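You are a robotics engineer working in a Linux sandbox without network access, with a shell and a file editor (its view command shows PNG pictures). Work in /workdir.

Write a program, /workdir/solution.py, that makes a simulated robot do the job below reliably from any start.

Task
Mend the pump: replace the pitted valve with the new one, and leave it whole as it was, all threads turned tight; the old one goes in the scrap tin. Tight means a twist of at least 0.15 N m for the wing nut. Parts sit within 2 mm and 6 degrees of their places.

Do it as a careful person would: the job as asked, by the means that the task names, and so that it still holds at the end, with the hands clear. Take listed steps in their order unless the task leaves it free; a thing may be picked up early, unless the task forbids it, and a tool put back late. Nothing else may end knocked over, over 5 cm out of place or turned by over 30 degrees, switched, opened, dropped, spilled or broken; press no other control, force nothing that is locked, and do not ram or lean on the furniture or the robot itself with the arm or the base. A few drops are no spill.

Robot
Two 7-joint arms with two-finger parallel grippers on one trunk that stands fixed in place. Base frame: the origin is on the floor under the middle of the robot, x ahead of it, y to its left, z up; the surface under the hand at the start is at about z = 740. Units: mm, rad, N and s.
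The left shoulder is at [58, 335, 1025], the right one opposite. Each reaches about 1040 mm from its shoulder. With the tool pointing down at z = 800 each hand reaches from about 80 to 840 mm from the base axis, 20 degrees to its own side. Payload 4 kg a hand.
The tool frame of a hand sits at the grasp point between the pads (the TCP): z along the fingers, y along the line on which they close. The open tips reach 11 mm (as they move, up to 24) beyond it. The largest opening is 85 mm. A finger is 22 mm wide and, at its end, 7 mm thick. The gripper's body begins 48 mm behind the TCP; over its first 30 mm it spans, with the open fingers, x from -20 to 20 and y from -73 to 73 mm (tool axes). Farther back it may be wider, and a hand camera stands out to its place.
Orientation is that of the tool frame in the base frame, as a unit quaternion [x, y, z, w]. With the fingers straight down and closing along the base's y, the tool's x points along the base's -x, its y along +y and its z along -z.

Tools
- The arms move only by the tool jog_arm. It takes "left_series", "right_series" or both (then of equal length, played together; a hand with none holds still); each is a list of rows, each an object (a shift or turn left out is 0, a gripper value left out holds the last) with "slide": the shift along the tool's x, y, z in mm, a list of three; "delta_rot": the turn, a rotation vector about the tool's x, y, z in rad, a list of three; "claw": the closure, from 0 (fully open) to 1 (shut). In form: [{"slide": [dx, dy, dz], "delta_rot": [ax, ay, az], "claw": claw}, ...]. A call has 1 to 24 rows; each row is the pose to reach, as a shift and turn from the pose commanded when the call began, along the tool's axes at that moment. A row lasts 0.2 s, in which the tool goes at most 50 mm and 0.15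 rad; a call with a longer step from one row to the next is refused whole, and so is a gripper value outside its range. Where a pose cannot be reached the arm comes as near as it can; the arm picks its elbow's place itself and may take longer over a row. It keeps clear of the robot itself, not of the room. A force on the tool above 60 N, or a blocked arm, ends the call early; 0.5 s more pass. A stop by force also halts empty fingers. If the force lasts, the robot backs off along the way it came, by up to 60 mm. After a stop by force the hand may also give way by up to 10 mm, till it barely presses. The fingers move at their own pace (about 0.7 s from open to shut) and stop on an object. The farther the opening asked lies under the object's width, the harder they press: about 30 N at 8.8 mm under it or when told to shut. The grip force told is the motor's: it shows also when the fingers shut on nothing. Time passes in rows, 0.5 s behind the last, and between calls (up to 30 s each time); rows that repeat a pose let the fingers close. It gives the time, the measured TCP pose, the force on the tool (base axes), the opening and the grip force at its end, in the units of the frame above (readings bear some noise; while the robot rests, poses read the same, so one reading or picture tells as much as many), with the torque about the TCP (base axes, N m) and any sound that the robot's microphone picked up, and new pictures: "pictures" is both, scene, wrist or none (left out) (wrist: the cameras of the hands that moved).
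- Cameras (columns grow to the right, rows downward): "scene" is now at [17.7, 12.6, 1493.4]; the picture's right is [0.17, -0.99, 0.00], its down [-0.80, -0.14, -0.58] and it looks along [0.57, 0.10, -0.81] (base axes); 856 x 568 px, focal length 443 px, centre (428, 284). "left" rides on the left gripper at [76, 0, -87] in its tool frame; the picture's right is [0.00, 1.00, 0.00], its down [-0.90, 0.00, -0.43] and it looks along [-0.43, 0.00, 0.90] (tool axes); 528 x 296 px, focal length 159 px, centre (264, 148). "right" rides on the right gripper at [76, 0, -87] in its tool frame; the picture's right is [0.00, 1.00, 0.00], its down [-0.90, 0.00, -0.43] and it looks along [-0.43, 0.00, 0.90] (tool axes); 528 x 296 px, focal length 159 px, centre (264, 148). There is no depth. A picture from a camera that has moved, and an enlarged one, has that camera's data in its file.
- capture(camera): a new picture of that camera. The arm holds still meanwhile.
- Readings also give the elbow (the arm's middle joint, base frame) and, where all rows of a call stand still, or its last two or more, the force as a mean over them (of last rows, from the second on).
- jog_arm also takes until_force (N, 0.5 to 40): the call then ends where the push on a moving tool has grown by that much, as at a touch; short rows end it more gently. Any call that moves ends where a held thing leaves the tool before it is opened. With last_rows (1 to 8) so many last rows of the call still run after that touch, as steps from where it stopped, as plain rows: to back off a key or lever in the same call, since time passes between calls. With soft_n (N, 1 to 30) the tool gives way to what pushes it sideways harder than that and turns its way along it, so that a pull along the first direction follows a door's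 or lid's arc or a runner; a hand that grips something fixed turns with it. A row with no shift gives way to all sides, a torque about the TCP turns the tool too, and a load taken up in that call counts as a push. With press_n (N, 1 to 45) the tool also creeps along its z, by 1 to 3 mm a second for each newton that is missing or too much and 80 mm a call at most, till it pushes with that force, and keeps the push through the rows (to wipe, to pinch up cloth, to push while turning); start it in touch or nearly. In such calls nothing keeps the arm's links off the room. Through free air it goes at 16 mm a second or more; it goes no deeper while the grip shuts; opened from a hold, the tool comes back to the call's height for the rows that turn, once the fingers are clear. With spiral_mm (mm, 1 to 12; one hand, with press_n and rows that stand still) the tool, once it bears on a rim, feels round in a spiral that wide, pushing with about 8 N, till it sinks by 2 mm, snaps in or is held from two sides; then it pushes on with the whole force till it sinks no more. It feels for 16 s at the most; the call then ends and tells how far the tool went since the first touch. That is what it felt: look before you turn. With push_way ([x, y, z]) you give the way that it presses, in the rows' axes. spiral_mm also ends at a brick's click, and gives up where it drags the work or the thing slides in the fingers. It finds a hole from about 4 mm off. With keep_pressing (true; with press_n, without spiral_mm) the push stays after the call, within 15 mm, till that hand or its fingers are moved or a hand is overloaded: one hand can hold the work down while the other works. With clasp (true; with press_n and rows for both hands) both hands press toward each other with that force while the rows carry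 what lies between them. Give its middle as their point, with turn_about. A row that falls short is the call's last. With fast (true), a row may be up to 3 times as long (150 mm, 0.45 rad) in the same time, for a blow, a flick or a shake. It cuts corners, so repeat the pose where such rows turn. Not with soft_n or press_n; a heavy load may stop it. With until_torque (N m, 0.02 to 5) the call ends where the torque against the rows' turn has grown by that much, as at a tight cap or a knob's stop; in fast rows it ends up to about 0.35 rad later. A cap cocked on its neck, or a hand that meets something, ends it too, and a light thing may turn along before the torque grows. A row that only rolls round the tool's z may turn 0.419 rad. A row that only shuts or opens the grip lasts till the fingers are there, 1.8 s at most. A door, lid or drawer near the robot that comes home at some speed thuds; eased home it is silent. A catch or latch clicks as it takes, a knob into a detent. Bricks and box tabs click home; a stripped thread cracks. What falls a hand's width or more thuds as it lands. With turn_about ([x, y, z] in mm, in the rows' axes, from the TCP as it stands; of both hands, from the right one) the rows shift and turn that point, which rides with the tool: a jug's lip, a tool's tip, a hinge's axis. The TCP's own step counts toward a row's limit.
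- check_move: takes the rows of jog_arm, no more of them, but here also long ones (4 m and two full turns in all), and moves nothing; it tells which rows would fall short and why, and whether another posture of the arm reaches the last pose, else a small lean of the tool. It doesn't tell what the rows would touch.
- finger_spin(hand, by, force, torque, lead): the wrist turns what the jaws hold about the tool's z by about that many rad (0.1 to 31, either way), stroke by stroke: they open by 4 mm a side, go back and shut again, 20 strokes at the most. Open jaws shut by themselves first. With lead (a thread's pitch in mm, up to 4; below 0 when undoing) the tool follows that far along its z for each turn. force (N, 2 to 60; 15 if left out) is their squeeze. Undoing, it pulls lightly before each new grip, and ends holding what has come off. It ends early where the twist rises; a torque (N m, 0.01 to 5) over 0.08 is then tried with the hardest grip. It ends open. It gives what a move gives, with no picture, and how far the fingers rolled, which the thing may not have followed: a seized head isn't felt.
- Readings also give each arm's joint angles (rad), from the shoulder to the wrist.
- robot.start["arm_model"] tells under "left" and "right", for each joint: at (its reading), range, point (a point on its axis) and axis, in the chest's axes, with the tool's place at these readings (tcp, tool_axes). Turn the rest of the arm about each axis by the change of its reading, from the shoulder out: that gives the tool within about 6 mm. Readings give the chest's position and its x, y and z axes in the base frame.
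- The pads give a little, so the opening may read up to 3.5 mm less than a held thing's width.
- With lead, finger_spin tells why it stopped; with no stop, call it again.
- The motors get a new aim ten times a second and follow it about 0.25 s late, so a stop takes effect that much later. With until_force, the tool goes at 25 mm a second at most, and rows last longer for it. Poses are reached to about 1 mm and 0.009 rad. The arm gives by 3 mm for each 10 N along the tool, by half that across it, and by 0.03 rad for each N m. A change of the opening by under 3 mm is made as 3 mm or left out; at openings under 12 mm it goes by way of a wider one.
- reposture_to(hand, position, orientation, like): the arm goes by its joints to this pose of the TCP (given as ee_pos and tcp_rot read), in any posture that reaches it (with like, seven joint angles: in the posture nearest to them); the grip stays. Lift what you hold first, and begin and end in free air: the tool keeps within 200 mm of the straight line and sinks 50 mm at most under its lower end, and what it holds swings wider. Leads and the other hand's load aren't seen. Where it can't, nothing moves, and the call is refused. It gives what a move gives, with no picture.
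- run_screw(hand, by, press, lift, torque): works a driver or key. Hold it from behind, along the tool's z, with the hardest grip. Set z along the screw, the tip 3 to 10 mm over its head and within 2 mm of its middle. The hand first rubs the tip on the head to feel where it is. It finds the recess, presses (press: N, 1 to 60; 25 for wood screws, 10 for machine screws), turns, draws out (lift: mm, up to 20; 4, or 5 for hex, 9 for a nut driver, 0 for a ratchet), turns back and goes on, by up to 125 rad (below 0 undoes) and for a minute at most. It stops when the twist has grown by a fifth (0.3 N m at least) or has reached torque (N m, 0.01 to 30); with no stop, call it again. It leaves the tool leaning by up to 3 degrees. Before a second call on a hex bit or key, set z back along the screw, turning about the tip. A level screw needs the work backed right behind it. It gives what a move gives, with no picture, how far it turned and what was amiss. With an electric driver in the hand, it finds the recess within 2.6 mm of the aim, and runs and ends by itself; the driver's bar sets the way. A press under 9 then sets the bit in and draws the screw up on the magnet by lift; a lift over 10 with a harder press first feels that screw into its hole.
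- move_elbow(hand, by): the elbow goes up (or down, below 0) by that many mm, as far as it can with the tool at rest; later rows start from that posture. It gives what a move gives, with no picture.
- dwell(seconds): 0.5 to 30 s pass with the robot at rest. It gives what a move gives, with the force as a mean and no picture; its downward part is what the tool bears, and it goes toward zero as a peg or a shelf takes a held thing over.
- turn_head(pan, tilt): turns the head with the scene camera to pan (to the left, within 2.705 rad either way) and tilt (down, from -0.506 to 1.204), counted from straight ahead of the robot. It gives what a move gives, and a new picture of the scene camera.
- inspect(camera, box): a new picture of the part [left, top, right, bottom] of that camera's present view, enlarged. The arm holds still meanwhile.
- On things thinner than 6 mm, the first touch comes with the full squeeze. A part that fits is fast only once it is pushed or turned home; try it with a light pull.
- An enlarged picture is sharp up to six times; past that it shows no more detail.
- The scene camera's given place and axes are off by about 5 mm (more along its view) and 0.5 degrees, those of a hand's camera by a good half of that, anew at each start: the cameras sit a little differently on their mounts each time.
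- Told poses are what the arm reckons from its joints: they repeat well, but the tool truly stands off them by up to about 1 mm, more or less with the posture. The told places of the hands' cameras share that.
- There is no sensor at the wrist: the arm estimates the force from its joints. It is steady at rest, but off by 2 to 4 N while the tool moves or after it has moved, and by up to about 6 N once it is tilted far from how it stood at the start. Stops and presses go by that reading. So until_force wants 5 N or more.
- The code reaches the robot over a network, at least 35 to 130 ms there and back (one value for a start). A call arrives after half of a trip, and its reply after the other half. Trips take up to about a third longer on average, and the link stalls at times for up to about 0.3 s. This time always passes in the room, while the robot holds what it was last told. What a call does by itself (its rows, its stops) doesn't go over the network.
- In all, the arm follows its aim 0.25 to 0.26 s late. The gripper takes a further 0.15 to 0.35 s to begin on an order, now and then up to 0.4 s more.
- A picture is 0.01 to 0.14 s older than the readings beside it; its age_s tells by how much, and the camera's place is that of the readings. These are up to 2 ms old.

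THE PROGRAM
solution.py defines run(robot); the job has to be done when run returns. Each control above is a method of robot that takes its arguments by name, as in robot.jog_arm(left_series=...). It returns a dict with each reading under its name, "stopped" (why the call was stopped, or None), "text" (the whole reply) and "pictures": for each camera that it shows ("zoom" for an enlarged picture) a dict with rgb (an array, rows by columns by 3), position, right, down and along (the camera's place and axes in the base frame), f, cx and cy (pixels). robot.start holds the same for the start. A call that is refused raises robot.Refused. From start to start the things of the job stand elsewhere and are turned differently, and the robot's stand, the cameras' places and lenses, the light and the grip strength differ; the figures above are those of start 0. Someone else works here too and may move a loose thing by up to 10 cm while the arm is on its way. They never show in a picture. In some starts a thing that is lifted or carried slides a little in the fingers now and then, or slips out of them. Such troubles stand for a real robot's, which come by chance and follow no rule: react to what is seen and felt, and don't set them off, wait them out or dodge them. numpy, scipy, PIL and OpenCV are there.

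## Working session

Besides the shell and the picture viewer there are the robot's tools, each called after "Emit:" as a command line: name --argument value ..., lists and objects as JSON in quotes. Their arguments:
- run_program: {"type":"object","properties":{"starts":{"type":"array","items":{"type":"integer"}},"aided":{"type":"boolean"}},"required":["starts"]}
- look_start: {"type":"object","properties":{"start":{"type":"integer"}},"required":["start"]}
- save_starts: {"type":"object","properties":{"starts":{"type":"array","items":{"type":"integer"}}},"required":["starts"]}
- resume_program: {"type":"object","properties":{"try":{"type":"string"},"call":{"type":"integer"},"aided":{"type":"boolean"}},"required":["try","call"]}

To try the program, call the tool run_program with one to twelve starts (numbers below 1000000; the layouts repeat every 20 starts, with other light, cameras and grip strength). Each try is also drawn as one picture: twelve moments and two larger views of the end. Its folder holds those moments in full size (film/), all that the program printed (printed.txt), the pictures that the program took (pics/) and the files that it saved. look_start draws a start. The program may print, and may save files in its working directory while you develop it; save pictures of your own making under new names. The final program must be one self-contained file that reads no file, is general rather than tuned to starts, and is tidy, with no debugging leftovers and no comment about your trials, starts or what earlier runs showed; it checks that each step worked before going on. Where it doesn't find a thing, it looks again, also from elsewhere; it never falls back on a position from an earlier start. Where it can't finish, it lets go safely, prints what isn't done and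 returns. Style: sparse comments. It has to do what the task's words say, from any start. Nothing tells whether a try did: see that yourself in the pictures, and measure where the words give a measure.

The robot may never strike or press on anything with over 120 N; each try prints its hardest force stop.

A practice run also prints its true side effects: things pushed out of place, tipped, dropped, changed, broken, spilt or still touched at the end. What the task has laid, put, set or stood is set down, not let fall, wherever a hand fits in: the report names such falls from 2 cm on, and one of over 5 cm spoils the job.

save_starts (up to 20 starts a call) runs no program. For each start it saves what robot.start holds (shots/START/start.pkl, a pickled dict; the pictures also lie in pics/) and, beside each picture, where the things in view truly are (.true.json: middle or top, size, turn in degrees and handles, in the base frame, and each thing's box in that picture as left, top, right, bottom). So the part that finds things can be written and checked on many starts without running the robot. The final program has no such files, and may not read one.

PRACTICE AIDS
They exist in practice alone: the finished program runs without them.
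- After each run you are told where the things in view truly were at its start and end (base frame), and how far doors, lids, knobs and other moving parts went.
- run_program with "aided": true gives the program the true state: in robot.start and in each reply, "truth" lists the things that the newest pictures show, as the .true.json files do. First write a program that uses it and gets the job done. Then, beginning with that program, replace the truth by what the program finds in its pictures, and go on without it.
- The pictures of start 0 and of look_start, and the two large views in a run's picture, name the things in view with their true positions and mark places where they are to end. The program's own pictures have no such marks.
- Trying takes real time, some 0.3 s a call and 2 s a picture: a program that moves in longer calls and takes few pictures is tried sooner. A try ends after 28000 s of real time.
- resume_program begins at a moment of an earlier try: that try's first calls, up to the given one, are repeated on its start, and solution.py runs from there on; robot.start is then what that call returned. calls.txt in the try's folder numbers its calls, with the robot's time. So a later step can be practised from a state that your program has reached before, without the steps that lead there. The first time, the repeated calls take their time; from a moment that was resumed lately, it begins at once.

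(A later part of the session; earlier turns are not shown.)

Emit:
run_program --starts '[80,81,82,83,84,85,86,88,89,90,91,94]' --aided true

```text
start 80: the program ran to its end; ended at 993 s after 552 calls; force stops 0; side effects: none; picture: runs/029_start80/film.png
truly, at the start (base frame, mm): new valve middle [721.0, 251.0, 773.0], turned -132.0 degrees; air vessel middle [615.0, 50.0, 838.0], turned -90.0 degrees; clamp bar middle [615.0, 50.0, 864.0], turned -90.0 degrees; wing nut middle [615.0, 90.0, 879.0], turned -90.0 degrees; wing nut middle [615.0, 10.0, 879.0], turned -90.0 degrees; pump tin top [625.0, -89.0, 759.0], turned -86.0 degrees; grease cup middle [475.0, 365.0, 758.0], turned -90.0 degrees; safety valve middle [555.0, 365.0, 769.0], turned -90.0 degrees; grease cup middle [475.0, 435.0, 758.0], turned -90.0 degrees; engine lamp middle [553.0, 435.0, 773.0], turned -90.0 degrees
truly, at the end (base frame, mm): new valve middle [616.0, 49.0, 816.0], turned -35.0 degrees; air vessel middle [617.0, 50.0, 838.0], turned -90.0 degrees; clamp bar middle [617.0, 49.0, 864.0], turned -90.0 degrees; wing nut middle [616.0, 89.0, 879.0], turned 78.0 degrees; wing nut middle [616.0, 9.0, 879.0], turned 93.0 degrees; pitted valve middle [627.0, -87.0, 777.0], turned 0.0 degrees; pump tin top [626.0, -89.0, 759.0], turned -86.0 degrees; engine lamp middle [473.0, 500.0, 773.0], turned -90.0 degrees; whistle middle [555.0, 500.0, 777.0], turned -90.0 degrees; grease cup middle [475.0, 435.0, 758.0], turned -90.0 degrees; engine lamp middle [553.0, 435.0, 773.0], turned -90.0 degrees; grease cup middle [475.0, 365.0, 758.0], turned -90.0 degrees; safety valve middle [555.0, 365.0, 769.0], turned -90.0 degrees; wooden tray middle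 [570.0, -370.0, 754.0], turned -90.0 degrees; carrying block middle [670.0, 445.0, 752.0], turned -90.0 degrees; duster middle [823.0, -360.0, 753.0], its own corners [[713.0, -258.0, 745.0], [723.0, -472.0, 741.0], [930.0, -488.0, 741.0], [934.0, -235.0, 741.0]], 37% lying open
[144] DROP clamp bar [-62.1 -16.4 184.7]
[145] Trouble: the clamp bar slipped out of the fingers.
[184] DROP air vessel [  1.   -0.7 116.6]
[192] Trouble: something is in the way of the air vessel.
[200] Trouble: something is in the way of the air vessel.
[208] Trouble: something is in the way of the air vessel.
[216] Trouble: something is in the way of the air vessel.
[221] Trouble: the air vessel slipped out of the fingers.
[241] DROP air vessel [-106.7  162.   185.4]
[242] Trouble: the air vessel slipped out of the fingers.
[325] Trouble: the new valve does not go home.
[395] Trouble: the clamp bar does not go home.
[552] The pump is mended.

start 81: the program ran to its end; ended at 706 s after 346 calls; force stops 0; side effects: none; picture: runs/029_start81/film.png
truly, at the start (base frame, mm): new valve middle [565.0, 121.0, 773.0], turned 31.0 degrees; air vessel middle [515.0, 0.0, 838.0], turned -90.0 degrees; clamp bar middle [515.0, 0.0, 864.0], turned -90.0 degrees; wing nut middle [515.0, 40.0, 879.0], turned -90.0 degrees; wing nut middle [515.0, -40.0, 879.0], turned -90.0 degrees; pump tin top [580.0, -175.0, 759.0], turned -90.0 degrees; feed pump middle [545.0, 0.0, 817.0], turned -90.0 degrees; pump kit board middle [510.0, 0.0, 758.0], turned -90.0 degrees; safety valve middle [455.0, 315.0, 769.0], turned -90.0 degrees; grease cup middle [375.0, 315.0, 758.0], turned -90.0 degrees; engine lamp middle [453.0, 385.0, 773.0], turned -90.0 degrees; grease cup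 middle [375.0, 385.0, 758.0], turned -90.0 degrees; scrap tin middle [580.0, -175.0, 766.0], turned -90.0 degrees; carrying block middle [570.0, 395.0, 752.0], turned -90.0 degrees; whistle middle [455.0, 450.0, 777.0], turned -90.0 degrees
truly, at the end (base frame, mm): new valve middle [517.0, 1.0, 820.0], turned 106.0 degrees; air vessel middle [418.0, -109.0, 782.0], turned -90.0 degrees; clamp bar middle [407.0, -16.0, 760.0], turned -90.0 degrees; wing nut middle [487.0, -116.0, 765.0], turned -91.0 degrees; wing nut middle [467.0, 116.0, 765.0], turned -89.0 degrees; pitted valve middle [579.0, -175.0, 777.0], turned 0.0 degrees; pump tin top [580.0, -175.0, 759.0], turned -90.0 degrees; whistle middle [455.0, 450.0, 777.0], turned -90.0 degrees; engine lamp middle [453.0, 385.0, 773.0], turned -90.0 degrees; engine lamp middle [373.0, 450.0, 773.0], turned -90.0 degrees; wooden tray middle [470.0, -420.0, 754.0], turned -90.0 degrees; carrying block middle [570.0, 395.0, 752.0], turned -90.0 degrees; grease cup middle [375.0, 385.0, 758.0], turned -90.0 degrees; safety valve middle [455.0, 315.0, 769.0], turned -90.0 degrees; grease cup middle [375.0, 315.0, 758.0], turned -90.0 degrees; duster middle [723.0, -410.0, 753.0], its own corners [[613.0, -308.0, 745.0], [623.0, -522.0, 741.0], [830.0, -538.0, 741.0], [834.0, -285.0, 741.0]], 37% lying open
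[139] DROP clamp bar [  0.2  -0.1 142.2]
[140] Trouble: the clamp bar slipped out of the fingers.
[224] DROP new valve [  0.4  -0.2 184.6]
[225] Trouble: the new valve slipped out of the fingers.
[278] Trouble: the new valve is not to be found.
[335] Trouble: the fingers cannot get at the new valve.
[337] Trouble: the fingers cannot get at the new valve.
[339] Trouble: the fingers cannot get at the new valve.
[341] Trouble: the fingers cannot get at the new valve.
[343] Trouble: the fingers cannot get at the new valve.
[345] Trouble: the fingers cannot get at the new valve.
[346] Not done: fit the new valve; fit the air vessel; fit the clamp bar; tighten the left wing nut; tighten the right wing nut.

start 82: the program ran to its end; ended at 911 s after 449 calls; force stops 0; side effects: pump worn was dropped, not set down; picture: runs/029_start82/film.png
truly, at the start (base frame, mm): new valve middle [449.0, 229.0, 773.0], turned 159.0 degrees; air vessel middle [465.0, 0.0, 838.0], turned -90.0 degrees; clamp bar middle [465.0, 0.0, 864.0], turned -90.0 degrees; wing nut middle [465.0, 40.0, 879.0], turned -90.0 degrees; wing nut middle [465.0, -40.0, 879.0], turned -90.0 degrees; pump tin top [530.0, -175.0, 759.0], turned -90.0 degrees; safety valve middle [405.0, 315.0, 769.0], turned -90.0 degrees; grease cup middle [325.0, 315.0, 758.0], turned -90.0 degrees; feed pump middle [495.0, 0.0, 817.0], turned -90.0 degrees
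truly, at the end (base frame, mm): new valve middle [466.0, 0.0, 816.0], turned 151.0 degrees; air vessel middle [466.0, 0.0, 838.0], turned -100.0 degrees; clamp bar middle [466.0, 0.0, 864.0], turned -90.0 degrees; wing nut middle [466.0, 40.0, 879.0], turned 92.0 degrees; wing nut middle [465.0, -40.0, 879.0], turned 132.0 degrees; pitted valve middle [551.0, -176.0, 771.0], turned -32.0 degrees; pump tin top [530.0, -175.0, 759.0], turned -90.0 degrees; whistle middle [405.0, 450.0, 777.0], turned -90.0 degrees; engine lamp middle [403.0, 385.0, 773.0], turned -90.0 degrees; carrying block middle [520.0, 395.0, 752.0], turned -90.0 degrees; wooden tray middle [420.0, -420.0, 754.0], turned -90.0 degrees; engine lamp middle [323.0, 450.0, 773.0], turned -90.0 degrees; safety valve middle [405.0, 315.0, 769.0], turned -90.0 degrees; grease cup middle [325.0, 385.0, 758.0], turned -90.0 degrees; duster middle [673.0, -410.0, 753.0], its own corners [[563.0, -308.0, 745.0], [572.0, -523.0, 741.0], [780.0, -538.0, 741.0], [784.0, -285.0, 741.0]], 37% lying open; grease cup middle [325.0, 315.0, 758.0], turned -90.0 degrees
[137] DROP clamp bar [  0.7  -0.2 154.7]
[138] Trouble: the clamp bar slipped out of the fingers.
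[198] DROP pitted valve [  66.8 -175.4  185.2]
[199] Trouble: the pitted valve slipped out of the fingers.
[449] The pump is mended.

start 83: the program ran to its end; ended at 718 s after 396 calls; force stops 0; side effects: none; picture: runs/029_start83/film.png
truly, at the start (base frame, mm): new valve middle [584.0, 55.0, 773.0], turned -68.0 degrees; air vessel middle [465.0, -100.0, 838.0], turned -90.0 degrees; clamp bar middle [465.0, -100.0, 864.0], turned -90.0 degrees; wing nut middle [465.0, -60.0, 879.0], turned -90.0 degrees; wing nut middle [465.0, -140.0, 879.0], turned -90.0 degrees; pump tin top [530.0, -275.0, 759.0], turned -90.0 degrees; feed pump middle [495.0, -100.0, 817.0], turned -90.0 degrees; safety valve middle [405.0, 215.0, 769.0], turned -90.0 degrees; pump kit board middle [460.0, -100.0, 758.0], turned -90.0 degrees; scrap tin middle [530.0, -275.0, 766.0], turned -90.0 degrees; grease cup middle [325.0, 215.0, 758.0], turned -90.0 degrees; engine lamp middle [403.0, 285.0, 773.0], turned -90.0 degrees
truly, at the end (base frame, mm): new valve middle [466.0, -100.0, 816.0], turned 25.0 degrees; air vessel middle [413.0, -234.0, 782.0], turned 34.0 degrees; clamp bar middle [361.0, -67.0, 760.0], turned -90.0 degrees; wing nut middle [466.0, 38.0, 762.0], turned -107.0 degrees; wing nut middle [437.0, 16.0, 765.0], turned -90.0 degrees; pitted valve middle [530.0, -273.0, 777.0], turned 5.0 degrees; pump tin top [530.0, -275.0, 759.0], turned -90.0 degrees; wooden tray middle [420.0, -520.0, 754.0], turned -90.0 degrees; whistle middle [405.0, 350.0, 777.0], turned -90.0 degrees; engine lamp middle [323.0, 350.0, 773.0], turned -90.0 degrees; carrying block middle [520.0, 295.0, 752.0], turned -90.0 degrees; engine lamp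 middle [403.0, 285.0, 773.0], turned -90.0 degrees; scrap tin middle [530.0, -275.0, 766.0], turned -90.0 degrees; duster middle [673.0, -510.0, 753.0], its own corners [[563.0, -408.0, 745.0], [572.0, -623.0, 741.0], [780.0, -638.0, 741.0], [784.0, -385.0, 741.0]], 37% lying open; grease cup middle [325.0, 285.0, 758.0], turned -90.0 degrees; safety valve middle [405.0, 215.0, 769.0], turned -90.0 degrees
[70] DROP left wing nut [ -0.7  93.7 184.6]
[71] Trouble: the left wing nut slipped out of the fingers.
[256] DROP air vessel [ 64.8 -95.4  60.4]
[263] Trouble: something is in the way of the air vessel.
[271] Trouble: something is in the way of the air vessel.
[278] Trouble: something is in the way of the air vessel.
[282] Trouble: the air vessel slipped out of the fingers.
[302] Trouble: the air vessel slipped out of the fingers.
[373] DROP air vessel [-91.8 -41.4  64. ]
[382] Trouble: something is in the way of the air vessel.
[390] Trouble: something is in the way of the air vessel.
[394] Trouble: the air vessel slipped out of the fingers.
[396] Not done: fit the air vessel; fit the clamp bar; tighten the left wing nut; tighten the right wing nut.

start 84: the program ran to its end; ended at 491 s after 246 calls; force stops 0; side effects: none; picture: runs/029_start84/film.png
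truly, at the start (base frame, mm): new valve middle [600.0, 58.0, 773.0], turned -125.0 degrees; air vessel middle [665.0, -50.0, 838.0], turned -90.0 degrees; clamp bar middle [665.0, -50.0, 864.0], turned -90.0 degrees; wing nut middle [665.0, -10.0, 879.0], turned -90.0 degrees; wing nut middle [665.0, -90.0, 879.0], turned -90.0 degrees; pump tin top [730.0, -225.0, 759.0], turned -90.0 degrees; grease cup middle [525.0, 265.0, 758.0], turned -90.0 degrees; safety valve middle [605.0, 265.0, 769.0], turned -90.0 degrees; grease cup middle [525.0, 335.0, 758.0], turned -90.0 degrees; engine lamp middle [603.0, 335.0, 773.0], turned -90.0 degrees; engine lamp middle [523.0, 400.0, 773.0], turned -90.0 degrees; feed pump middle [695.0, -50.0, 817.0], turned -90.0 degrees; pump kit board middle [660.0, -50.0, 758.0], turned -90.0 degrees; whistle middle [605.0, 400.0, 777.0], turned -90.0 degrees
truly, at the end (base frame, mm): new valve middle [600.0, 58.0, 773.0], turned -125.0 degrees; air vessel middle [633.0, -234.0, 782.0], turned -90.0 degrees; clamp bar middle [557.0, 2.0, 760.0], turned -90.0 degrees; wing nut middle [617.0, -166.0, 765.0], turned 90.0 degrees; wing nut middle [565.0, -78.0, 765.0], turned -94.0 degrees; pitted valve middle [663.0, -49.0, 819.0], turned -102.0 degrees; pump tin top [730.0, -225.0, 759.0], turned -90.0 degrees; engine lamp middle [523.0, 400.0, 773.0], turned -90.0 degrees; whistle middle [605.0, 400.0, 777.0], turned -90.0 degrees; grease cup middle [525.0, 335.0, 758.0], turned -90.0 degrees; wooden tray middle [620.0, -470.0, 754.0], turned -90.0 degrees; engine lamp middle [603.0, 335.0, 773.0], turned -90.0 degrees; grease cup middle [525.0, 265.0, 758.0], turned -90.0 degrees; safety valve middle [605.0, 265.0, 769.0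], turned -90.0 degrees; carrying block middle [720.0, 345.0, 752.0], turned -90.0 degrees; scrap tin middle [730.0, -225.0, 766.0], turned -90.0 degrees
[184] DROP pitted valve [ -0.1   1.5 185.3]
[185] Trouble: the pitted valve slipped out of the fingers.
[189] Trouble: the right arm did not get through.
[194] Trouble: the right arm did not get through.
[208] Trouble: the pitted valve had to be dragged into the open.
[217] Trouble: the pitted valve had to be dragged into the open.
[226] Trouble: the pitted valve had to be dragged into the open.
[235] Trouble: the pitted valve had to be dragged into the open.
[244] Trouble: the pitted valve had to be dragged into the open.
[246] Not done: put the pitted valve in the scrap tin; fit the new valve; fit the air vessel; fit the clamp bar; tighten the left wing nut; tighten the right wing nut.

start 85: the program ran to its end; ended at 524 s after 273 calls; force stops 0; side effects: pump worn was dropped, not set down; picture: runs/029_start85/film.png
truly, at the start (base frame, mm): new valve middle [491.0, 4.0, 773.0], turned 12.0 degrees; air vessel middle [565.0, -100.0, 838.0], turned -90.0 degrees; clamp bar middle [565.0, -100.0, 864.0], turned -90.0 degrees; wing nut middle [565.0, -60.0, 879.0], turned -90.0 degrees; wing nut middle [565.0, -140.0, 879.0], turned -90.0 degrees; pump tin top [630.0, -275.0, 759.0], turned -90.0 degrees; feed pump middle [595.0, -100.0, 817.0], turned -90.0 degrees; grease cup middle [425.0, 215.0, 758.0], turned -90.0 degrees; scrap tin middle [630.0, -275.0, 766.0], turned -90.0 degrees; pump kit board middle [560.0, -100.0, 758.0], turned -90.0 degrees; safety valve middle [505.0, 215.0, 769.0], turned -90.0 degrees
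truly, at the end (base frame, mm): new valve middle [491.0, 4.0, 773.0], turned 12.0 degrees; air vessel middle [520.0, -207.0, 782.0], turned -90.0 degrees; clamp bar middle [461.0, -128.0, 760.0], turned -90.0 degrees; wing nut middle [569.0, 12.0, 765.0], turned -108.0 degrees; wing nut middle [638.0, 0.0, 765.0], turned 73.0 degrees; pitted valve middle [600.0, -238.0, 769.0], turned -55.0 degrees; pump tin top [632.0, -302.0, 759.0], turned -76.0 degrees; whistle middle [505.0, 350.0, 777.0], turned -90.0 degrees; wooden tray middle [520.0, -520.0, 754.0], turned -90.0 degrees; engine lamp middle [423.0, 350.0, 773.0], turned -90.0 degrees; engine lamp middle [503.0, 285.0, 773.0], turned -90.0 degrees; grease cup middle [425.0, 285.0, 758.0], turned -90.0 degrees; scrap tin middle [632.0, -302.0, 766.0], turned -76.0 degrees; carrying block middle [620.0, 295.0, 752.0], turned -90.0 degrees; safety valve middle [505.0, 215.0, 769.0], turned -90.0 degrees; grease cup middle [425.0, 215.0, 758.0], turned -90.0 degrees
[183] DROP pitted valve [  40.7 -133.9  184.8]
[184] Trouble: the pitted valve slipped out of the fingers.
[197] Trouble: something is in the way of the fingers at the pitted valve.
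[207] Trouble: something is in the way of the fingers at the pitted valve.
[216] Trouble: the pitted valve had to be dragged into the open.
[228] Trouble: something is in the way of the fingers at the pitted valve.
[242] Trouble: something is in the way of the fingers at the pitted valve.
[261] Trouble: something is in the way of the fingers at the pitted valve.
[271] Trouble: the pitted valve had to be dragged into the open.
[273] Not done: put the pitted valve in the scrap tin; fit the new valve; fit the air vessel; fit the clamp bar; tighten the left wing nut; tighten the right wing nut.

start 86: the program ran to its end; ended at 675 s after 367 calls; force stops 0; side effects: none; picture: runs/029_start86/film.png
truly, at the start (base frame, mm): new valve middle [619.0, 282.0, 754.0], turned 70.0 degrees; air vessel middle [515.0, 0.0, 838.0], turned -90.0 degrees; clamp bar middle [515.0, 0.0, 864.0], turned -90.0 degrees; wing nut middle [515.0, 40.0, 879.0], turned -90.0 degrees; wing nut middle [515.0, -40.0, 879.0], turned -90.0 degrees; pump tin top [580.0, -175.0, 759.0], turned -90.0 degrees; safety valve middle [455.0, 315.0, 769.0], turned -90.0 degrees; grease cup middle [375.0, 315.0, 758.0], turned -90.0 degrees; feed pump middle [545.0, 0.0, 817.0], turned -90.0 degrees; pump kit board middle [510.0, 0.0, 758.0], turned -90.0 degrees; engine lamp middle [453.0, 385.0, 773.0], turned -90.0 degrees; grease cup middle [375.0, 385.0, 758.0], turned -90.0 degrees; whistle middle [455.0, 450.0, 777.0], turned -90.0 degrees; carrying block middle [570.0, 395.0, 752.0], turned -90.0 degrees; engine lamp middle [373.0, 450.0, 773.0], turned -90.0 degrees
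truly, at the end (base frame, mm): new valve middle [571.0, 96.0, 773.0], turned 102.0 degrees; air vessel middle [515.0, 0.0, 838.0], turned -90.0 degrees; clamp bar middle [515.0, 0.0, 864.0], turned -90.0 degrees; wing nut middle [491.0, -116.0, 765.0], turned -89.0 degrees; wing nut middle [467.0, 111.0, 765.0], turned -90.0 degrees; pump tin top [580.0, -175.0, 759.0], turned -90.0 degrees; whistle middle [455.0, 450.0, 777.0], turned -90.0 degrees; engine lamp middle [453.0, 385.0, 773.0], turned -90.0 degrees; engine lamp middle [373.0, 450.0, 773.0], turned -90.0 degrees; wooden tray middle [470.0, -420.0, 754.0], turned -90.0 degrees; carrying block middle [570.0, 396.0, 752.0], turned -90.0 degrees; grease cup middle [375.0, 385.0, 758.0], turned -90.0 degrees; safety valve middle [455.0, 315.0, 769.0], turned -90.0 degrees; grease cup middle [375.0, 315.0, 758.0], turned -90.0 degrees; duster middle [723.0, -410.0, 753.0], its own corners [[613.0, -308.0, 745.0], [622.0, -523.0, 741.0], [830.0, -538.0, 741.0], [834.0, -285.0, 741.0]], 37% lying open; scrap tin middle [580.0, -175.0, 766.0], turned -90.0 degrees
[41] Trouble: something is in the way of the fingers at the new valve.
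[58] Trouble: the new valve slipped out of the fingers.
[223] DROP right wing nut [-48.  111.5  81.4]
[224] Trouble: the right wing nut slipped out of the fingers.
[260] Trouble: the clamp bar slipped out of the fingers.
[272] Trouble: something is in the way of the fingers at the clamp bar.
[285] Trouble: something is in the way of the fingers at the clamp bar.
[299] Trouble: something is in the way of the fingers at the clamp bar.
[319] Trouble: something is in the way of the fingers at the clamp bar.
[333] Trouble: something is in the way of the fingers at the clamp bar.
[347] Trouble: something is in the way of the fingers at the clamp bar.
[364] Trouble: something is in the way of the fingers at the clamp bar.
[367] Not done: take the clamp bar off; take the air vessel off; put the pitted valve in the scrap tin; fit the new valve; fit the air vessel; fit the clamp bar; tighten the left wing nut; tighten the right wing nut.

start 88: the program ran to its end; ended at 1029 s after 500 calls; force stops 0; side effects: none; picture: runs/029_start88/film.png
truly, at the start (base frame, mm): new valve middle [580.0, 60.0, 773.0], turned 158.0 degrees; air vessel middle [665.0, 50.0, 838.0], turned -90.0 degrees; clamp bar middle [665.0, 50.0, 864.0], turned -90.0 degrees; wing nut middle [665.0, 90.0, 879.0], turned -90.0 degrees; wing nut middle [665.0, 10.0, 879.0], turned -90.0 degrees; pump tin top [730.0, -125.0, 759.0], turned -90.0 degrees; grease cup middle [525.0, 365.0, 758.0], turned -90.0 degrees; feed pump middle [695.0, 50.0, 817.0], turned -90.0 degrees; scrap tin middle [730.0, -125.0, 766.0], turned -90.0 degrees; pump kit board middle [660.0, 50.0, 758.0], turned -90.0 degrees
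truly, at the end (base frame, mm): new valve middle [665.0, 50.0, 816.0], turned -118.0 degrees; air vessel middle [665.0, 50.0, 838.0], turned -94.0 degrees; clamp bar middle [665.0, 50.0, 864.0], turned -91.0 degrees; wing nut middle [665.0, 90.0, 879.0], turned 80.0 degrees; wing nut middle [665.0, 10.0, 879.0], turned 85.0 degrees; pitted valve middle [731.0, -125.0, 771.0], turned -176.0 degrees; pump tin top [730.0, -125.0, 759.0], turned -90.0 degrees; engine lamp middle [523.0, 500.0, 773.0], turned -90.0 degrees; grease cup middle [525.0, 435.0, 758.0], turned -90.0 degrees; whistle middle [605.0, 500.0, 777.0], turned -90.0 degrees; grease cup middle [525.0, 365.0, 758.0], turned -90.0 degrees; engine lamp middle [603.0, 435.0, 773.0], turned -90.0 degrees; safety valve middle [605.0, 365.0, 769.0], turned -90.0 degrees; wooden tray middle [620.0, -370.0, 754.0], turned -90.0 degrees; carrying block middle [720.0, 445.0, 752.0], turned -90.0 degrees
[198] DROP pitted valve [-103.    77.   139.3]
[199] Trouble: the pitted valve slipped out of the fingers.
[221] DROP pitted valve [-29.3 -49.2 184.8]
[222] Trouble: the pitted valve slipped out of the fingers.
[397] DROP right wing nut [ -39.8 -114.9  185.1]
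[398] Trouble: the right wing nut slipped out of the fingers.
[415] Trouble: the fingers did not close on the right wing nut.
[500] The pump is mended.

start 89: the program ran to its end; ended at 880 s after 442 calls; force stops 0; side effects: none; picture: runs/029_start89/film.png
truly, at the start (base frame, mm): new valve middle [448.0, 282.0, 773.0], turned -164.0 degrees; air vessel middle [465.0, 50.0, 838.0], turned -90.0 degrees; clamp bar middle [465.0, 50.0, 864.0], turned -90.0 degrees; wing nut middle [465.0, 90.0, 879.0], turned -90.0 degrees; wing nut middle [465.0, 10.0, 879.0], turned -90.0 degrees; pump tin top [530.0, -125.0, 759.0], turned -90.0 degrees; scrap tin middle [530.0, -125.0, 766.0], turned -90.0 degrees; feed pump middle [495.0, 50.0, 817.0], turned -90.0 degrees; pump kit board middle [460.0, 50.0, 758.0], turned -90.0 degrees; wooden tray middle [420.0, -370.0, 754.0], turned -90.0 degrees; safety valve middle [405.0, 365.0, 769.0], turned -90.0 degrees; grease cup middle [325.0, 365.0, 758.0], turned -90.0 degrees; engine lamp middle [403.0, 435.0, 773.0], turned -90.0 degrees; grease cup middle [325.0, 435.0, 758.0], turned -90.0 degrees
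truly, at the end (base frame, mm): new valve middle [465.0, 50.0, 816.0], turned -174.0 degrees; air vessel middle [466.0, 50.0, 838.0], turned -89.0 degrees; clamp bar middle [466.0, 50.0, 864.0], turned -90.0 degrees; wing nut middle [466.0, 90.0, 879.0], turned 91.0 degrees; wing nut middle [466.0, 10.0, 879.0], turned 91.0 degrees; pitted valve middle [531.0, -126.0, 777.0], turned 0.0 degrees; pump tin top [530.0, -125.0, 759.0], turned -90.0 degrees; whistle middle [405.0, 500.0, 777.0], turned -90.0 degrees; engine lamp middle [403.0, 435.0, 773.0], turned -90.0 degrees; carrying block middle [520.0, 445.0, 752.0], turned -90.0 degrees; safety valve middle [405.0, 365.0, 769.0], turned -90.0 degrees; wooden tray middle [420.0, -370.0, 754.0], turned -90.0 degrees; engine lamp middle [323.0, 500.0, 773.0], turned -90.0 degrees; grease cup middle [325.0, 435.0, 758.0], turned -90.0 degrees; grease cup middle [325.0, 365.0, 758.0], turned -90.0 degrees; duster middle [673.0, -360.0, 753.0], its own corners [[563.0, -258.0, 745.0], [572.0, -473.0, 741.0], [780.0, -488.0, 741.0], [784.0, -235.0, 741.0]], 37% lying open
[70] DROP left wing nut [ 29.3  67.5 185.1]
[71] Trouble: the left wing nut slipped out of the fingers.
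[89] Trouble: the left wing nut had to be dragged into the open.
[180] DROP clamp bar [ -0.2  -0.1 185.2]
[181] Trouble: the clamp bar slipped out of the fingers.
[442] The pump is mended.

start 90: the program ran to its end; ended at 707 s after 362 calls; force stops 0; side effects: none; picture: runs/029_start90/film.png
truly, at the start (base frame, mm): new valve middle [704.0, 148.0, 773.0], turned 76.0 degrees; air vessel middle [565.0, 50.0, 838.0], turned -90.0 degrees; clamp bar middle [565.0, 50.0, 864.0], turned -90.0 degrees; wing nut middle [565.0, 90.0, 879.0], turned -90.0 degrees; wing nut middle [565.0, 10.0, 879.0], turned -90.0 degrees; pump tin top [630.0, -125.0, 759.0], turned -90.0 degrees; scrap tin middle [630.0, -125.0, 766.0], turned -90.0 degrees; feed pump middle [595.0, 50.0, 817.0], turned -90.0 degrees; pump kit board middle [560.0, 50.0, 758.0], turned -90.0 degrees; grease cup middle [425.0, 365.0, 758.0], turned -90.0 degrees; wooden tray middle [520.0, -370.0, 754.0], turned -90.0 degrees; safety valve middle [505.0, 365.0, 769.0], turned -90.0 degrees
truly, at the end (base frame, mm): new valve middle [555.0, 58.0, 816.0], turned 169.0 degrees; air vessel middle [545.0, 27.0, 870.0], turned -180.0 degrees; clamp bar middle [537.0, 223.0, 760.0], turned -90.0 degrees; wing nut middle [633.0, 155.0, 765.0], turned -107.0 degrees; wing nut middle [541.0, -66.0, 765.0], turned 90.0 degrees; pitted valve middle [631.0, -124.0, 777.0], turned 0.0 degrees; pump tin top [630.0, -125.0, 759.0], turned -90.0 degrees; whistle middle [505.0, 500.0, 777.0], turned -90.0 degrees; engine lamp middle [503.0, 435.0, 773.0], turned -90.0 degrees; engine lamp middle [423.0, 500.0, 773.0], turned -90.0 degrees; grease cup middle [425.0, 435.0,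 758.0], turned -90.0 degrees; safety valve middle [505.0, 365.0, 769.0], turned -90.0 degrees; grease cup middle [425.0, 365.0, 758.0], turned -90.0 degrees; wooden tray middle [520.0, -370.0, 754.0], turned -90.0 degrees; carrying block middle [620.0, 445.0, 752.0], turned -90.0 degrees; duster middle [773.0, -360.0, 753.0], its own corners [[663.0, -258.0, 745.0], [672.0, -473.0, 741.0], [880.0, -488.0, 741.0], [884.0, -235.0, 741.0]], 37% lying open
[119] DROP right wing nut [  0.2 -40.5 172.9]
[120] Trouble: the right wing nut slipped out of the fingers.
[144] Trouble: the right wing nut is not to be made out.
[157] Trouble: the right wing nut slipped out of the fingers.
[174] Trouble: the right wing nut slipped out of the fingers.
[297] DROP air vessel [-55.5   8.6 185.3]
[298] Trouble: the air vessel slipped out of the fingers.
[314] Trouble: the air vessel is not where it was.
[322] Trouble: the air vessel is not where it was.
[330] Trouble: the air vessel is not where it was.
[338] Trouble: the air vessel is not where it was.
[345] Trouble: the air vessel is not where it was.
[352] Trouble: the air vessel is not where it was.
[359] Trouble: the air vessel is not where it was.
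[362] Not done: fit the air vessel; fit the clamp bar; tighten the left wing nut; tighten the right wing nut.

start 91: the program ran to its end; ended at 967 s after 417 calls; force stops 0; side effects: none; picture: runs/029_start91/film.png
truly, at the start (base frame, mm): new valve middle [464.0, 147.0, 773.0], turned -162.0 degrees; air vessel middle [465.0, -50.0, 838.0], turned -90.0 degrees; clamp bar middle [465.0, -50.0, 864.0], turned -90.0 degrees; wing nut middle [465.0, -10.0, 879.0], turned -90.0 degrees; wing nut middle [465.0, -90.0, 879.0], turned -90.0 degrees; pump tin top [530.0, -225.0, 759.0], turned -90.0 degrees; scrap tin middle [530.0, -225.0, 766.0], turned -90.0 degrees; feed pump middle [495.0, -50.0, 817.0], turned -90.0 degrees; pump kit board middle [460.0, -50.0, 758.0], turned -90.0 degrees; safety valve middle [405.0, 265.0, 769.0], turned -90.0 degrees; grease cup middle [325.0, 265.0, 758.0], turned -90.0 degrees; wooden tray middle [420.0, -470.0, 754.0], turned -90.0 degrees; engine lamp middle [403.0, 335.0, 773.0], turned -90.0 degrees
truly, at the end (base frame, mm): new valve middle [464.0, 147.0, 773.0], turned -162.0 degrees; air vessel middle [467.0, -49.0, 838.0], turned -90.0 degrees; clamp bar middle [467.0, -50.0, 864.0], turned -90.0 degrees; wing nut middle [462.0, -297.0, 759.0], turned 120.0 degrees; wing nut middle [449.0, -159.0, 763.0], turned -58.0 degrees; pump tin top [531.0, -228.0, 759.0], turned -89.0 degrees; whistle middle [405.0, 400.0, 777.0], turned -90.0 degrees; wooden tray middle [420.0, -470.0, 754.0], turned -90.0 degrees; carrying block middle [520.0, 345.0, 752.0], turned -90.0 degrees; engine lamp middle [403.0, 335.0, 773.0], turned -90.0 degrees; engine lamp middle [323.0, 400.0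, 773.0], turned -90.0 degrees; duster middle [673.0, -460.0, 753.0], its own corners [[563.0, -358.0, 745.0], [572.0, -573.0, 741.0], [780.0, -588.0, 741.0], [784.0, -335.0, 741.0]], 37% lying open; grease cup middle [325.0, 335.0, 758.0], turned -90.0 degrees; safety valve middle [405.0, 265.0, 769.0], turned -90.0 degrees; scrap tin middle [531.0, -228.0, 766.0], turned -89.0 degrees; grease cup middle [325.0, 265.0, 758.0], turned -90.0 degrees
[117] Trouble: the right wing nut slipped out of the fingers.
[144] Trouble: the right wing nut slipped out of the fingers.
[195] Trouble: the right wing nut is not to be found.
[250] Trouble: something is in the way of the fingers at the right wing nut.
[265] DROP right wing nut [ -19.7 -112.   184.8]
[266] Trouble: the right wing nut slipped out of the fingers.
[330] DROP right wing nut [ -45.  -182.1  184.8]
[331] Trouble: the right wing nut slipped out of the fingers.
[366] Trouble: the fingers did not close on the right wing nut.
[411] DROP right wing nut [ -18.1 -112.6   41.3]
[412] Trouble: the right wing nut slipped out of the fingers.
[417] Not done: take the right wing nut off; take the clamp bar off; take the air vessel off; put the pitted valve in the scrap tin; fit the new valve; fit the air vessel; fit the clamp bar; tighten the left wing nut; tighten the right wing nut.

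start 94: the program ran to its end; ended at 881 s after 467 calls; force stops 0; side effects: none; picture: runs/029_start94/film.png
truly, at the start (base frame, mm): new valve middle [460.0, 225.0, 773.0], turned -79.0 degrees; air vessel middle [515.0, 100.0, 838.0], turned -90.0 degrees; clamp bar middle [515.0, 100.0, 864.0], turned -90.0 degrees; wing nut middle [515.0, 140.0, 879.0], turned -90.0 degrees; wing nut middle [515.0, 60.0, 879.0], turned -90.0 degrees; pump tin top [580.0, -75.0, 759.0], turned -90.0 degrees; grease cup middle [375.0, 415.0, 758.0], turned -90.0 degrees; safety valve middle [455.0, 415.0, 769.0], turned -90.0 degrees; feed pump middle [545.0, 100.0, 817.0], turned -90.0 degrees; grease cup middle [375.0, 485.0, 758.0], turned -90.0 degrees; engine lamp middle [453.0, 485.0, 773.0], turned -90.0 degrees
truly, at the end (base frame, mm): new valve middle [516.0, 101.0, 816.0], turned -77.0 degrees; air vessel middle [515.0, 101.0, 838.0], turned -88.0 degrees; clamp bar middle [515.0, 101.0, 864.0], turned -90.0 degrees; wing nut middle [515.0, 141.0, 879.0], turned -88.0 degrees; wing nut middle [515.0, 61.0, 879.0], turned 88.0 degrees; pitted valve middle [582.0, -76.0, 777.0], turned -180.0 degrees; pump tin top [580.0, -75.0, 759.0], turned -90.0 degrees; engine lamp middle [453.0, 485.0, 773.0], turned -90.0 degrees; whistle middle [455.0, 550.0, 777.0], turned -90.0 degrees; safety valve middle [455.0, 415.0, 769.0], turned -90.0 degrees; grease cup middle [375.0, 485.0, 758.0], turned -90.0 degrees; carrying block middle [570.0, 495.0, 752.0], turned -90.0 degrees; engine lamp middle [373.0, 550.0, 773.0], turned -90.0 degrees; grease cup middle [375.0, 415.0, 758.0], turned -90.0 degrees; wooden tray middle [470.0, -320.0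, 754.0], turned -90.0 degrees; duster middle [723.0, -310.0, 753.0], its own corners [[613.0, -208.0, 745.0], [623.0, -422.0, 741.0], [830.0, -438.0, 741.0], [834.0, -185.0, 741.0]], 37% lying open
[160] DROP air vessel [ 64.2 -95.2  89.9]
[161] Trouble: the air vessel slipped out of the fingers.
[224] DROP new valve [-54.9 125.2  70.5]
[225] Trouble: the new valve slipped out of the fingers.
[318] DROP left wing nut [ 51.1 111.3 140.1]
[319] Trouble: the left wing nut slipped out of the fingers.
[467] The pump is mended.
```

```bash
cd /workdir; f(){ awk -v a=$2 -v b=$3 '$1>=a && $1<=b' runs/029_start$1/log.txt | grep -v "^ *[0-9]* *[0-9.]* *\. " | cut -c1-190; }; f 82 196 228; echo; f 81 222 340 | head -90
```

```text
 196  395.2     * follow scrap tin 0.65 [ 531.4 -175.4  753.7] h1.57 t0.0 err [ 1.4 -0.4  5.5] tyaw -90.0 ttilt None cpu 0.2
 196  395.2     -> True
 196  395.2   set_down right [ 531.4 -175.4  756.7] 0.00 0.00
 198  397.7    DROP pitted valve
 199  399.1  PRINT Trouble: the pitted valve slipped out of the fingers.
 199  399.1  recover
 200  400.3  scrap pitted valve
 200  400.3   bring pitted valve scrap tin 100
 200  400.3    take pitted valve [ 531.4 -175.4  853.7]
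 200  400.3     visit pitted valve [ 531.4 -175.4  853.7]
 200  400.3      find pitted valve
 200  400.3       changes pitted valve
 202  402.5        -> ([ 505.5 -185.2  755.2] h0.00 t0.0 [409.2  20.5 755.2] h0.00 t0.0 [408.5 -17.6 755.2] h0.00 t0.0 [465.1  -0.4 798.5] h0.00 t0.0)
 202  402.5       follow_up pitted valve [ 505.5 -185.2  755.2] h0.00 t0.0
 204  405.6        * follow pitted valve 0.29 [ 501.3 -183.4  756.2] h-0.00 t0.0 err [-2.7 -0.4 -0.8] tyaw 19.0 ttilt 55 cpu 0.1
 204  405.6        * match pitted valve 0.72 [ 517.6 -180.3  764.3] h-2.96 t54.4 err [-0.8  0.  -0.2] tyaw 19.0 ttilt 55 cpu 3.0
 204  405.6        -> (0.72 [ 517.6 -180.3  764.3] h-2.96 t54.4)
 205  410.4      see right pitted valve 15
 206  410.4       * follow pitted valve 0.73 [ 517.6 -180.8  764.4] h-2.96 t54.3 err [-0.7 -0.4 -0.1] tyaw 19.0 ttilt 55 cpu 0.1
 206  410.4       -> True
 206  410.4     close_on right pitted valve
 206  410.4      best_pick right pitted valve
 207  410.4       check_move every row is in reach
 207  410.4       -> ([ 501.9 -183.6  792.8] -2.96 0.35 26 32 True)
 211  419.5      see right pitted valve
 212  419.5       * follow pitted valve 0.72 [ 518.1 -180.4  764.3] h-2.96 t54.9 err [-0.4 -0.2 -0.4] tyaw 19.0 ttilt 55 cpu 0.1
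 212  419.5       -> True
 212  419.5      best_pick right pitted valve
 213  419.5       check_move every row is in reach
 213  419.5       -> ([ 502.2 -183.4  792.5] -2.96 0.35 26 32 True)
 219  430.0   visit scrap tin
 221  435.8    see right scrap tin 15
 222  435.8     * follow scrap tin 0.77 [ 529.4 -173.6  753.7] h1.57 t0.0 err [-0.6  1.4  5.5] tyaw -90.0 ttilt None cpu 0.2
 222  435.8     -> True
 222  435.8   set_down right [ 529.4 -173.6  756.7] 0.00 0.00
 225  438.4    * hold pitted valve True 0.70 [ 5.3  0.  31.6] -> [ 5.   0.  31.3] pitch -34.7 err [ 0.8 -0.1  0.3] tyaw -174.0 ttilt 34
 227  442.5    let_go right

 222  418.0    * hold new valve True 0.78 [-0.1  0.  45.8] -> [-0.6  0.  45.8] pitch 0.3 err [-0.1  0.2  0.1] tyaw 28.0 ttilt 0
 224  421.0    DROP new valve
 225  422.2  PRINT Trouble: the new valve slipped out of the fingers.
 225  422.2  recover
 226  423.4  put_in new valve
 226  423.4   bring new valve pump 185
 226  423.4    take new valve [515.    0.5 940.3]
 226  423.4     visit new valve [515.    0.5 940.3]
 226  423.4      find new valve
 226  423.4       changes new valve
 228  426.3        -> ([485.2  -0.5 755.8] h0.00 t0.0 [515.    0.5 798.3] h0.00 t0.0)
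 228  426.3       follow_up new valve [485.2  -0.5 755.8] h0.00 t0.0
 230  430.2        * follow new valve 0.30 [485.2   0.1 755.6] h0.00 t0.0 err [-31.8  -0.9 -46.4] tyaw 106.0 ttilt 87 cpu 0.1
 230  430.2        * match new valve 0.06 [490.6  -1.2 769.4] h-1.47 t32.0 err [-25.4 -11.7 -35.4] tyaw 106.0 ttilt 87 cpu 1.2
 230  430.2        -> (0.30 [485.2   0.1 755.6] h0.00 t0.0)
 230  430.2       follow_up new valve [515.    0.5 798.3] h0.00 t0.0
 232  433.0        * follow new valve 0.28 [506.2  -2.1 798.5] h0.00 t0.0 err [-10.8  -3.1  -3.5] tyaw 106.0 ttilt 87 cpu 0.1
 232  433.0        * match new valve 0.34 [512.6  -2.4 810.7] h-0.69 t146.9 err [  3.2  -9.6 -24.3] tyaw 106.0 ttilt 87 cpu 3.7
 232  433.0        -> (0.34 [512.6  -2.4 810.7] h-0.69 t146.9)
 234  440.0       * sightings new valve 0.48 [ 412.9 -129.2  760.8] h1.84 t66.3 err [-108.5 -114.3  -52. ] tyaw 106.0 ttilt 87 cpu 3.7
 234  440.0       * sightings new valve 0.35 [448.5 119.2 772.8] h-0.58 t110.3 err [-54.4 108.8 -53.4] tyaw 106.0 ttilt 87 cpu 3.7
 234  440.0       * sightings new valve 0.38 [360.5 302.2 754.8] h0.00 t0.0 err [-156.5  301.2  -47.2] tyaw 106.0 ttilt 87 cpu 3.7
 234  440.0       * sightings new valve 0.46 [ 612.4 -327.7  760.6] h2.10 t62.7 err [  87.4 -314.8  -51.2] tyaw 106.0 ttilt 87 cpu 3.7
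 234  440.0       follow_up new valve [ 412.9 -129.2  760.8] h1.84 t66.3
 236  446.4        * follow new valve -0.11 [ 416.1 -127.   759.8] h1.97 t62.7 err [-107.2 -113.3  -52. ] tyaw 106.0 ttilt 87 cpu 0.1
 236  446.4        * match new valve 0.39 [ 405.6 -116.1  777.5] h0.57 t157.1 err [-105.5 -113.3  -59. ] tyaw 106.0 ttilt 87 cpu 2.4
 236  446.4        -> (0.39 [ 405.6 -116.1  777.5] h0.57 t157.1)
 236  446.4       follow_up new valve [448.5 119.2 772.8] h-0.58 t110.3
 239  454.4        * follow new valve 0.21 [450.2 119.9 772.1] h-0.63 t107.9 err [-53.  108.9 -53.4] tyaw 106.0 ttilt 87 cpu 0.1
 239  454.4        * match new valve 0.31 [466.3 115.5 739.2] h0.00 t0.0 err [-50.7 114.5 -62.8] tyaw 106.0 ttilt 87 cpu 2.8
 239  454.4        -> (0.31 [466.3 115.5 739.2] h0.00 t0.0)
 241  459.2       * sightings new valve 0.61 [ 760.8 -270.7  772.9] h-0.78 t106.2 err [ 256.1 -283.9  -52.2] tyaw 106.0 ttilt 87 cpu 1.8
 241  459.2       follow_up new valve [ 760.8 -270.7  772.9] h-0.78 t106.2
 244  466.6        * follow new valve 0.14 [ 766.1 -285.1  771.5] h-0.85 t101.7 err [ 260.7 -299.3  -52.1] tyaw 106.0 ttilt 87 cpu 0.1
 244  466.6        * match new valve 0.38 [ 754.4 -308.7  760.7] h0.47 t63.6 err [ 251.8 -302.4  -51.3] tyaw 106.0 ttilt 87 cpu 3.2
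 244  466.6        -> (0.38 [ 754.4 -308.7  760.7] h0.47 t63.6)
 247  475.2       * sightings new valve 0.41 [466.9 349.9 773.6] h2.08 t110.9 err [-58.3 363.6 -52.9] tyaw 106.0 ttilt 87 cpu 2.0
 247  475.2       * sightings new valve 0.34 [459.9 119.8 771.8] h0.16 t107.4 err [-40.2 121.5 -53.6] tyaw 106.0 ttilt 87 cpu 2.0
 247  475.2       * sightings new valve 0.37 [466.6 291.2 775.4] h2.13 t112.6 err [-59.2 304.2 -51.5] tyaw 106.0 ttilt 87 cpu 2.0
 247  475.2       * sightings new valve 0.42 [435.8 282.9 763.7] h1.05 t69.3 err [-72.8 296.5 -49.9] tyaw 106.0 ttilt 87 cpu 2.0
 247  475.2       follow_up new valve [459.9 119.8 771.8] h0.16 t107.4
 249  478.5        * follow new valve 0.21 [452.7 107.8 771.8] h0.17 t107.2 err [-47.4 109.6 -53.5] tyaw 106.0 ttilt 87 cpu 0.1
 249  478.5        * match new valve 0.30 [466.3 115.6 741. ] h0.00 t0.0 err [-50.7 114.6 -61. ] tyaw 106.0 ttilt 87 cpu 2.7
 249  478.5        -> (0.30 [466.3 115.6 741. ] h0.00 t0.0)
 249  478.5       follow_up new valve [466.6 291.2 775.4] h2.13 t112.6
 251  483.8        * follow new valve 0.19 [465.4 288.  771.5] h1.98 t99.4 err [-58.6 303.3 -51.5] tyaw 106.0 ttilt 87 cpu 0.1
 251  483.8        * match new valve 0.26 [442.8 309.7 747.8] h0.42 t63.3 err [-59.5 315.4 -64.1] tyaw 106.0 ttilt 87 cpu 3.0
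 251  483.8        -> (0.26 [442.8 309.7 747.8] h0.42 t63.3)
 254  491.1       * sightings new valve 0.35 [ 432.8 -111.1  756.1] h-0.00 t0.0 err [ -84.2 -112.1  -45.9] tyaw 106.0 ttilt 87 cpu 2.0
 254  491.1       * sightings new valve 0.34 [ 479.2 -118.2  772. ] h-0.05 t107.3 err [ -20.6 -120.1  -53.3] tyaw 106.0 ttilt 87 cpu 2.0
 254  491.1       * sightings new valve 0.62 [ 712.8 -330.2  762.4] h2.05 t66.3 err [ 188.2 -316.6  -50.4] tyaw 106.0 ttilt 87 cpu 2.0
 254  491.1       * sightings new valve 0.46 [ 591.8 -362.2  763.4] h-0.04 t69.0 err [  91.6 -363.9  -50.2] tyaw 106.0 ttilt 87 cpu 2.0
 254  491.1       follow_up new valve [ 432.8 -111.1  756.1] h-0.00 t0.0
 256  494.6        * follow new valve 0.00 [ 429.8 -109.9  755.7] h-0.00 t0.0 err [ -87.2 -110.9  -46.3] tyaw 106.0 ttilt 87 cpu 0.0
 256  494.6        * match new valve 0.20 [ 399.5 -106.5  768.2] h-0.02 t87.4 err [ -99.5 -107.8  -51. ] tyaw 106.0 ttilt 87 cpu 1.9
 256  494.6        -> (0.20 [ 399.5 -106.5  768.2] h-0.02 t87.4)
 256  494.6       follow_up new valve [ 479.2 -118.2  772. ] h-0.05 t107.3
 258  498.4        * follow new valve 0.17 [ 478.1 -117.7  768.7] h-0.07 t97.4 err [ -21.1 -119.9  -53.7] tyaw 106.0 ttilt 87 cpu 0.1
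 258  498.4        * match new valve 0.32 [ 486.2 -116.4  742. ] h0.00 t0.0 err [ -30.8 -117.4  -60. ] tyaw 106.0 ttilt 87 cpu 3.0
 258  498.4        -> (0.32 [ 486.2 -116.4  742. ] h0.00 t0.0)
 261  508.0       * sightings new valve 0.35 [455.4 108.2 771.6] h0.87 t111.4 err [-50.8 120.  -55. ] tyaw 106.0 ttilt 87 cpu 2.2
 261  508.0       * sightings new valve 0.36 [374.  286.5 774.3] h1.63 t115.0 err [-144.   301.8  -53.3] tyaw 106.0 ttilt 87 cpu 2.2
 261  508.0       * sightings new valve 0.32 [ 452.2 -100.2  763.1] h-0.04 t70.4 err [ -47.9 -101.8  -50.9] tyaw 106.0 ttilt 87 cpu 2.2
 261  508.0       * sightings new valve 0.53 [466.1 337.4 757.2] h-0.00 t0.0 err [-50.9 336.4 -44.8] tyaw 106.0 ttilt 87 cpu 2.2
 261  508.0       follow_up new valve [455.4 108.2 771.6] h0.87 t111.4
 263  512.0        * follow new valve 0.22 [453.2 107.4 771.8] h0.93 t114.0 err [-53.9 119.5 -55.5] tyaw 106.0 ttilt 87 cpu 0.1
 263  512.0        * match new valve 0.32 [467.  115.8 737.9] h0.00 t0.0 err [-50.  114.8 -64.1] tyaw 106.0 ttilt 87 cpu 2.9
 263  512.0        -> (0.32 [467.  115.8 737.9] h0.00 t0.0)
 263  512.0       follow_up new valve [374.  286.5 774.3] h1.63 t115.0
 265  517.5        * follow new valve 0.00 [373.3 284.8 774.3] h1.63 t115.2 err [-144.7  300.   -53.3] tyaw 106.0 ttilt 87 cpu 0.1
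 265  517.5        * match new valve 0.11 [369.2 314.4 774.1] h0.12 t170.4 err [-144.9  313.7  -63.6] tyaw 106.0 ttilt 87 cpu 2.9
 265  517.5        -> (0.11 [369.2 314.4 774.1] h0.12 t170.4)
 268  525.9       * sightings new valve 0.34 [460.4 107.7 756.7] h0.00 t0.0 err [-56.6 106.7 -45.3] tyaw 106.0 ttilt 87 cpu 0.7
 268  525.9       follow_up new valve [460.4 107.7 756.7] h0.00 t0.0
 271  532.6        * follow new valve 0.25 [456.7 114.7 756.9] h0.00 t0.0 err [-60.3 113.7 -45.1] tyaw 106.0 ttilt 87 cpu 0.1
 271  532.6        * match new valve 0.31 [465.  115.4 774.4] h0.15 t175.9 err [-50.7 114.6 -63.6] tyaw 106.0 ttilt 87 cpu 2.7
 271  532.6        -> (0.31 [465.  115.4 774.4] h0.15 t175.9)
 276  546.3       * sightings new valve 0.51 [ 643.8 -331.9  776.3] h2.00 t121.9 err [ 120.5 -319.   -53.2] tyaw 106.0 ttilt 87 cpu 1.9
 276  546.3       * sightings new valve 0.47 [ 757.  -291.9  763.5] h-2.03 t76.4 err [ 232.2 -308.5  -52.2] tyaw 106.0 ttilt 87 cpu 1.9
 276  546.3       * sightings new valve 0.42 [ 673.4 -317.3  764.1] h-0.10 t69.5 err [ 173.1 -320.   -49.6] tyaw 106.0 ttilt 87 cpu 1.9
 276  546.3       * sightings new valve 0.36 [ 689.9 -314.9  773. ] h3.14 t108.0 err [ 155.7 -315.9  -52.5] tyaw 106.0 ttilt 87 cpu 1.9
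 276  546.3       follow_up new valve [ 757.  -291.9  763.5] h-2.03 t76.4
 278  550.5        * follow new valve 0.24 [ 757.5 -297.4  765.6] h-2.00 t83.9 err [ 233.  -314.6  -52.5] tyaw 106.0 ttilt 87 cpu 0.1
 278  550.5        * match new valve 0.36 [ 756.3 -312.3  760. ] h0.48 t61.6 err [ 253.4 -306.1  -51.4] tyaw 106.0 ttilt 87 cpu 3.2
 278  550.5        -> (0.36 [ 756.3 -312.3  760. ] h0.48 t61.6)
 278  550.5  PRINT Trouble: the new valve is not to be found.
 278  550.5  recover
 278  550.5  put_in new valve
 278  550.5   bring new valve pump 185
 278  550.5    take new valve [515.    0.5 940.3]
```

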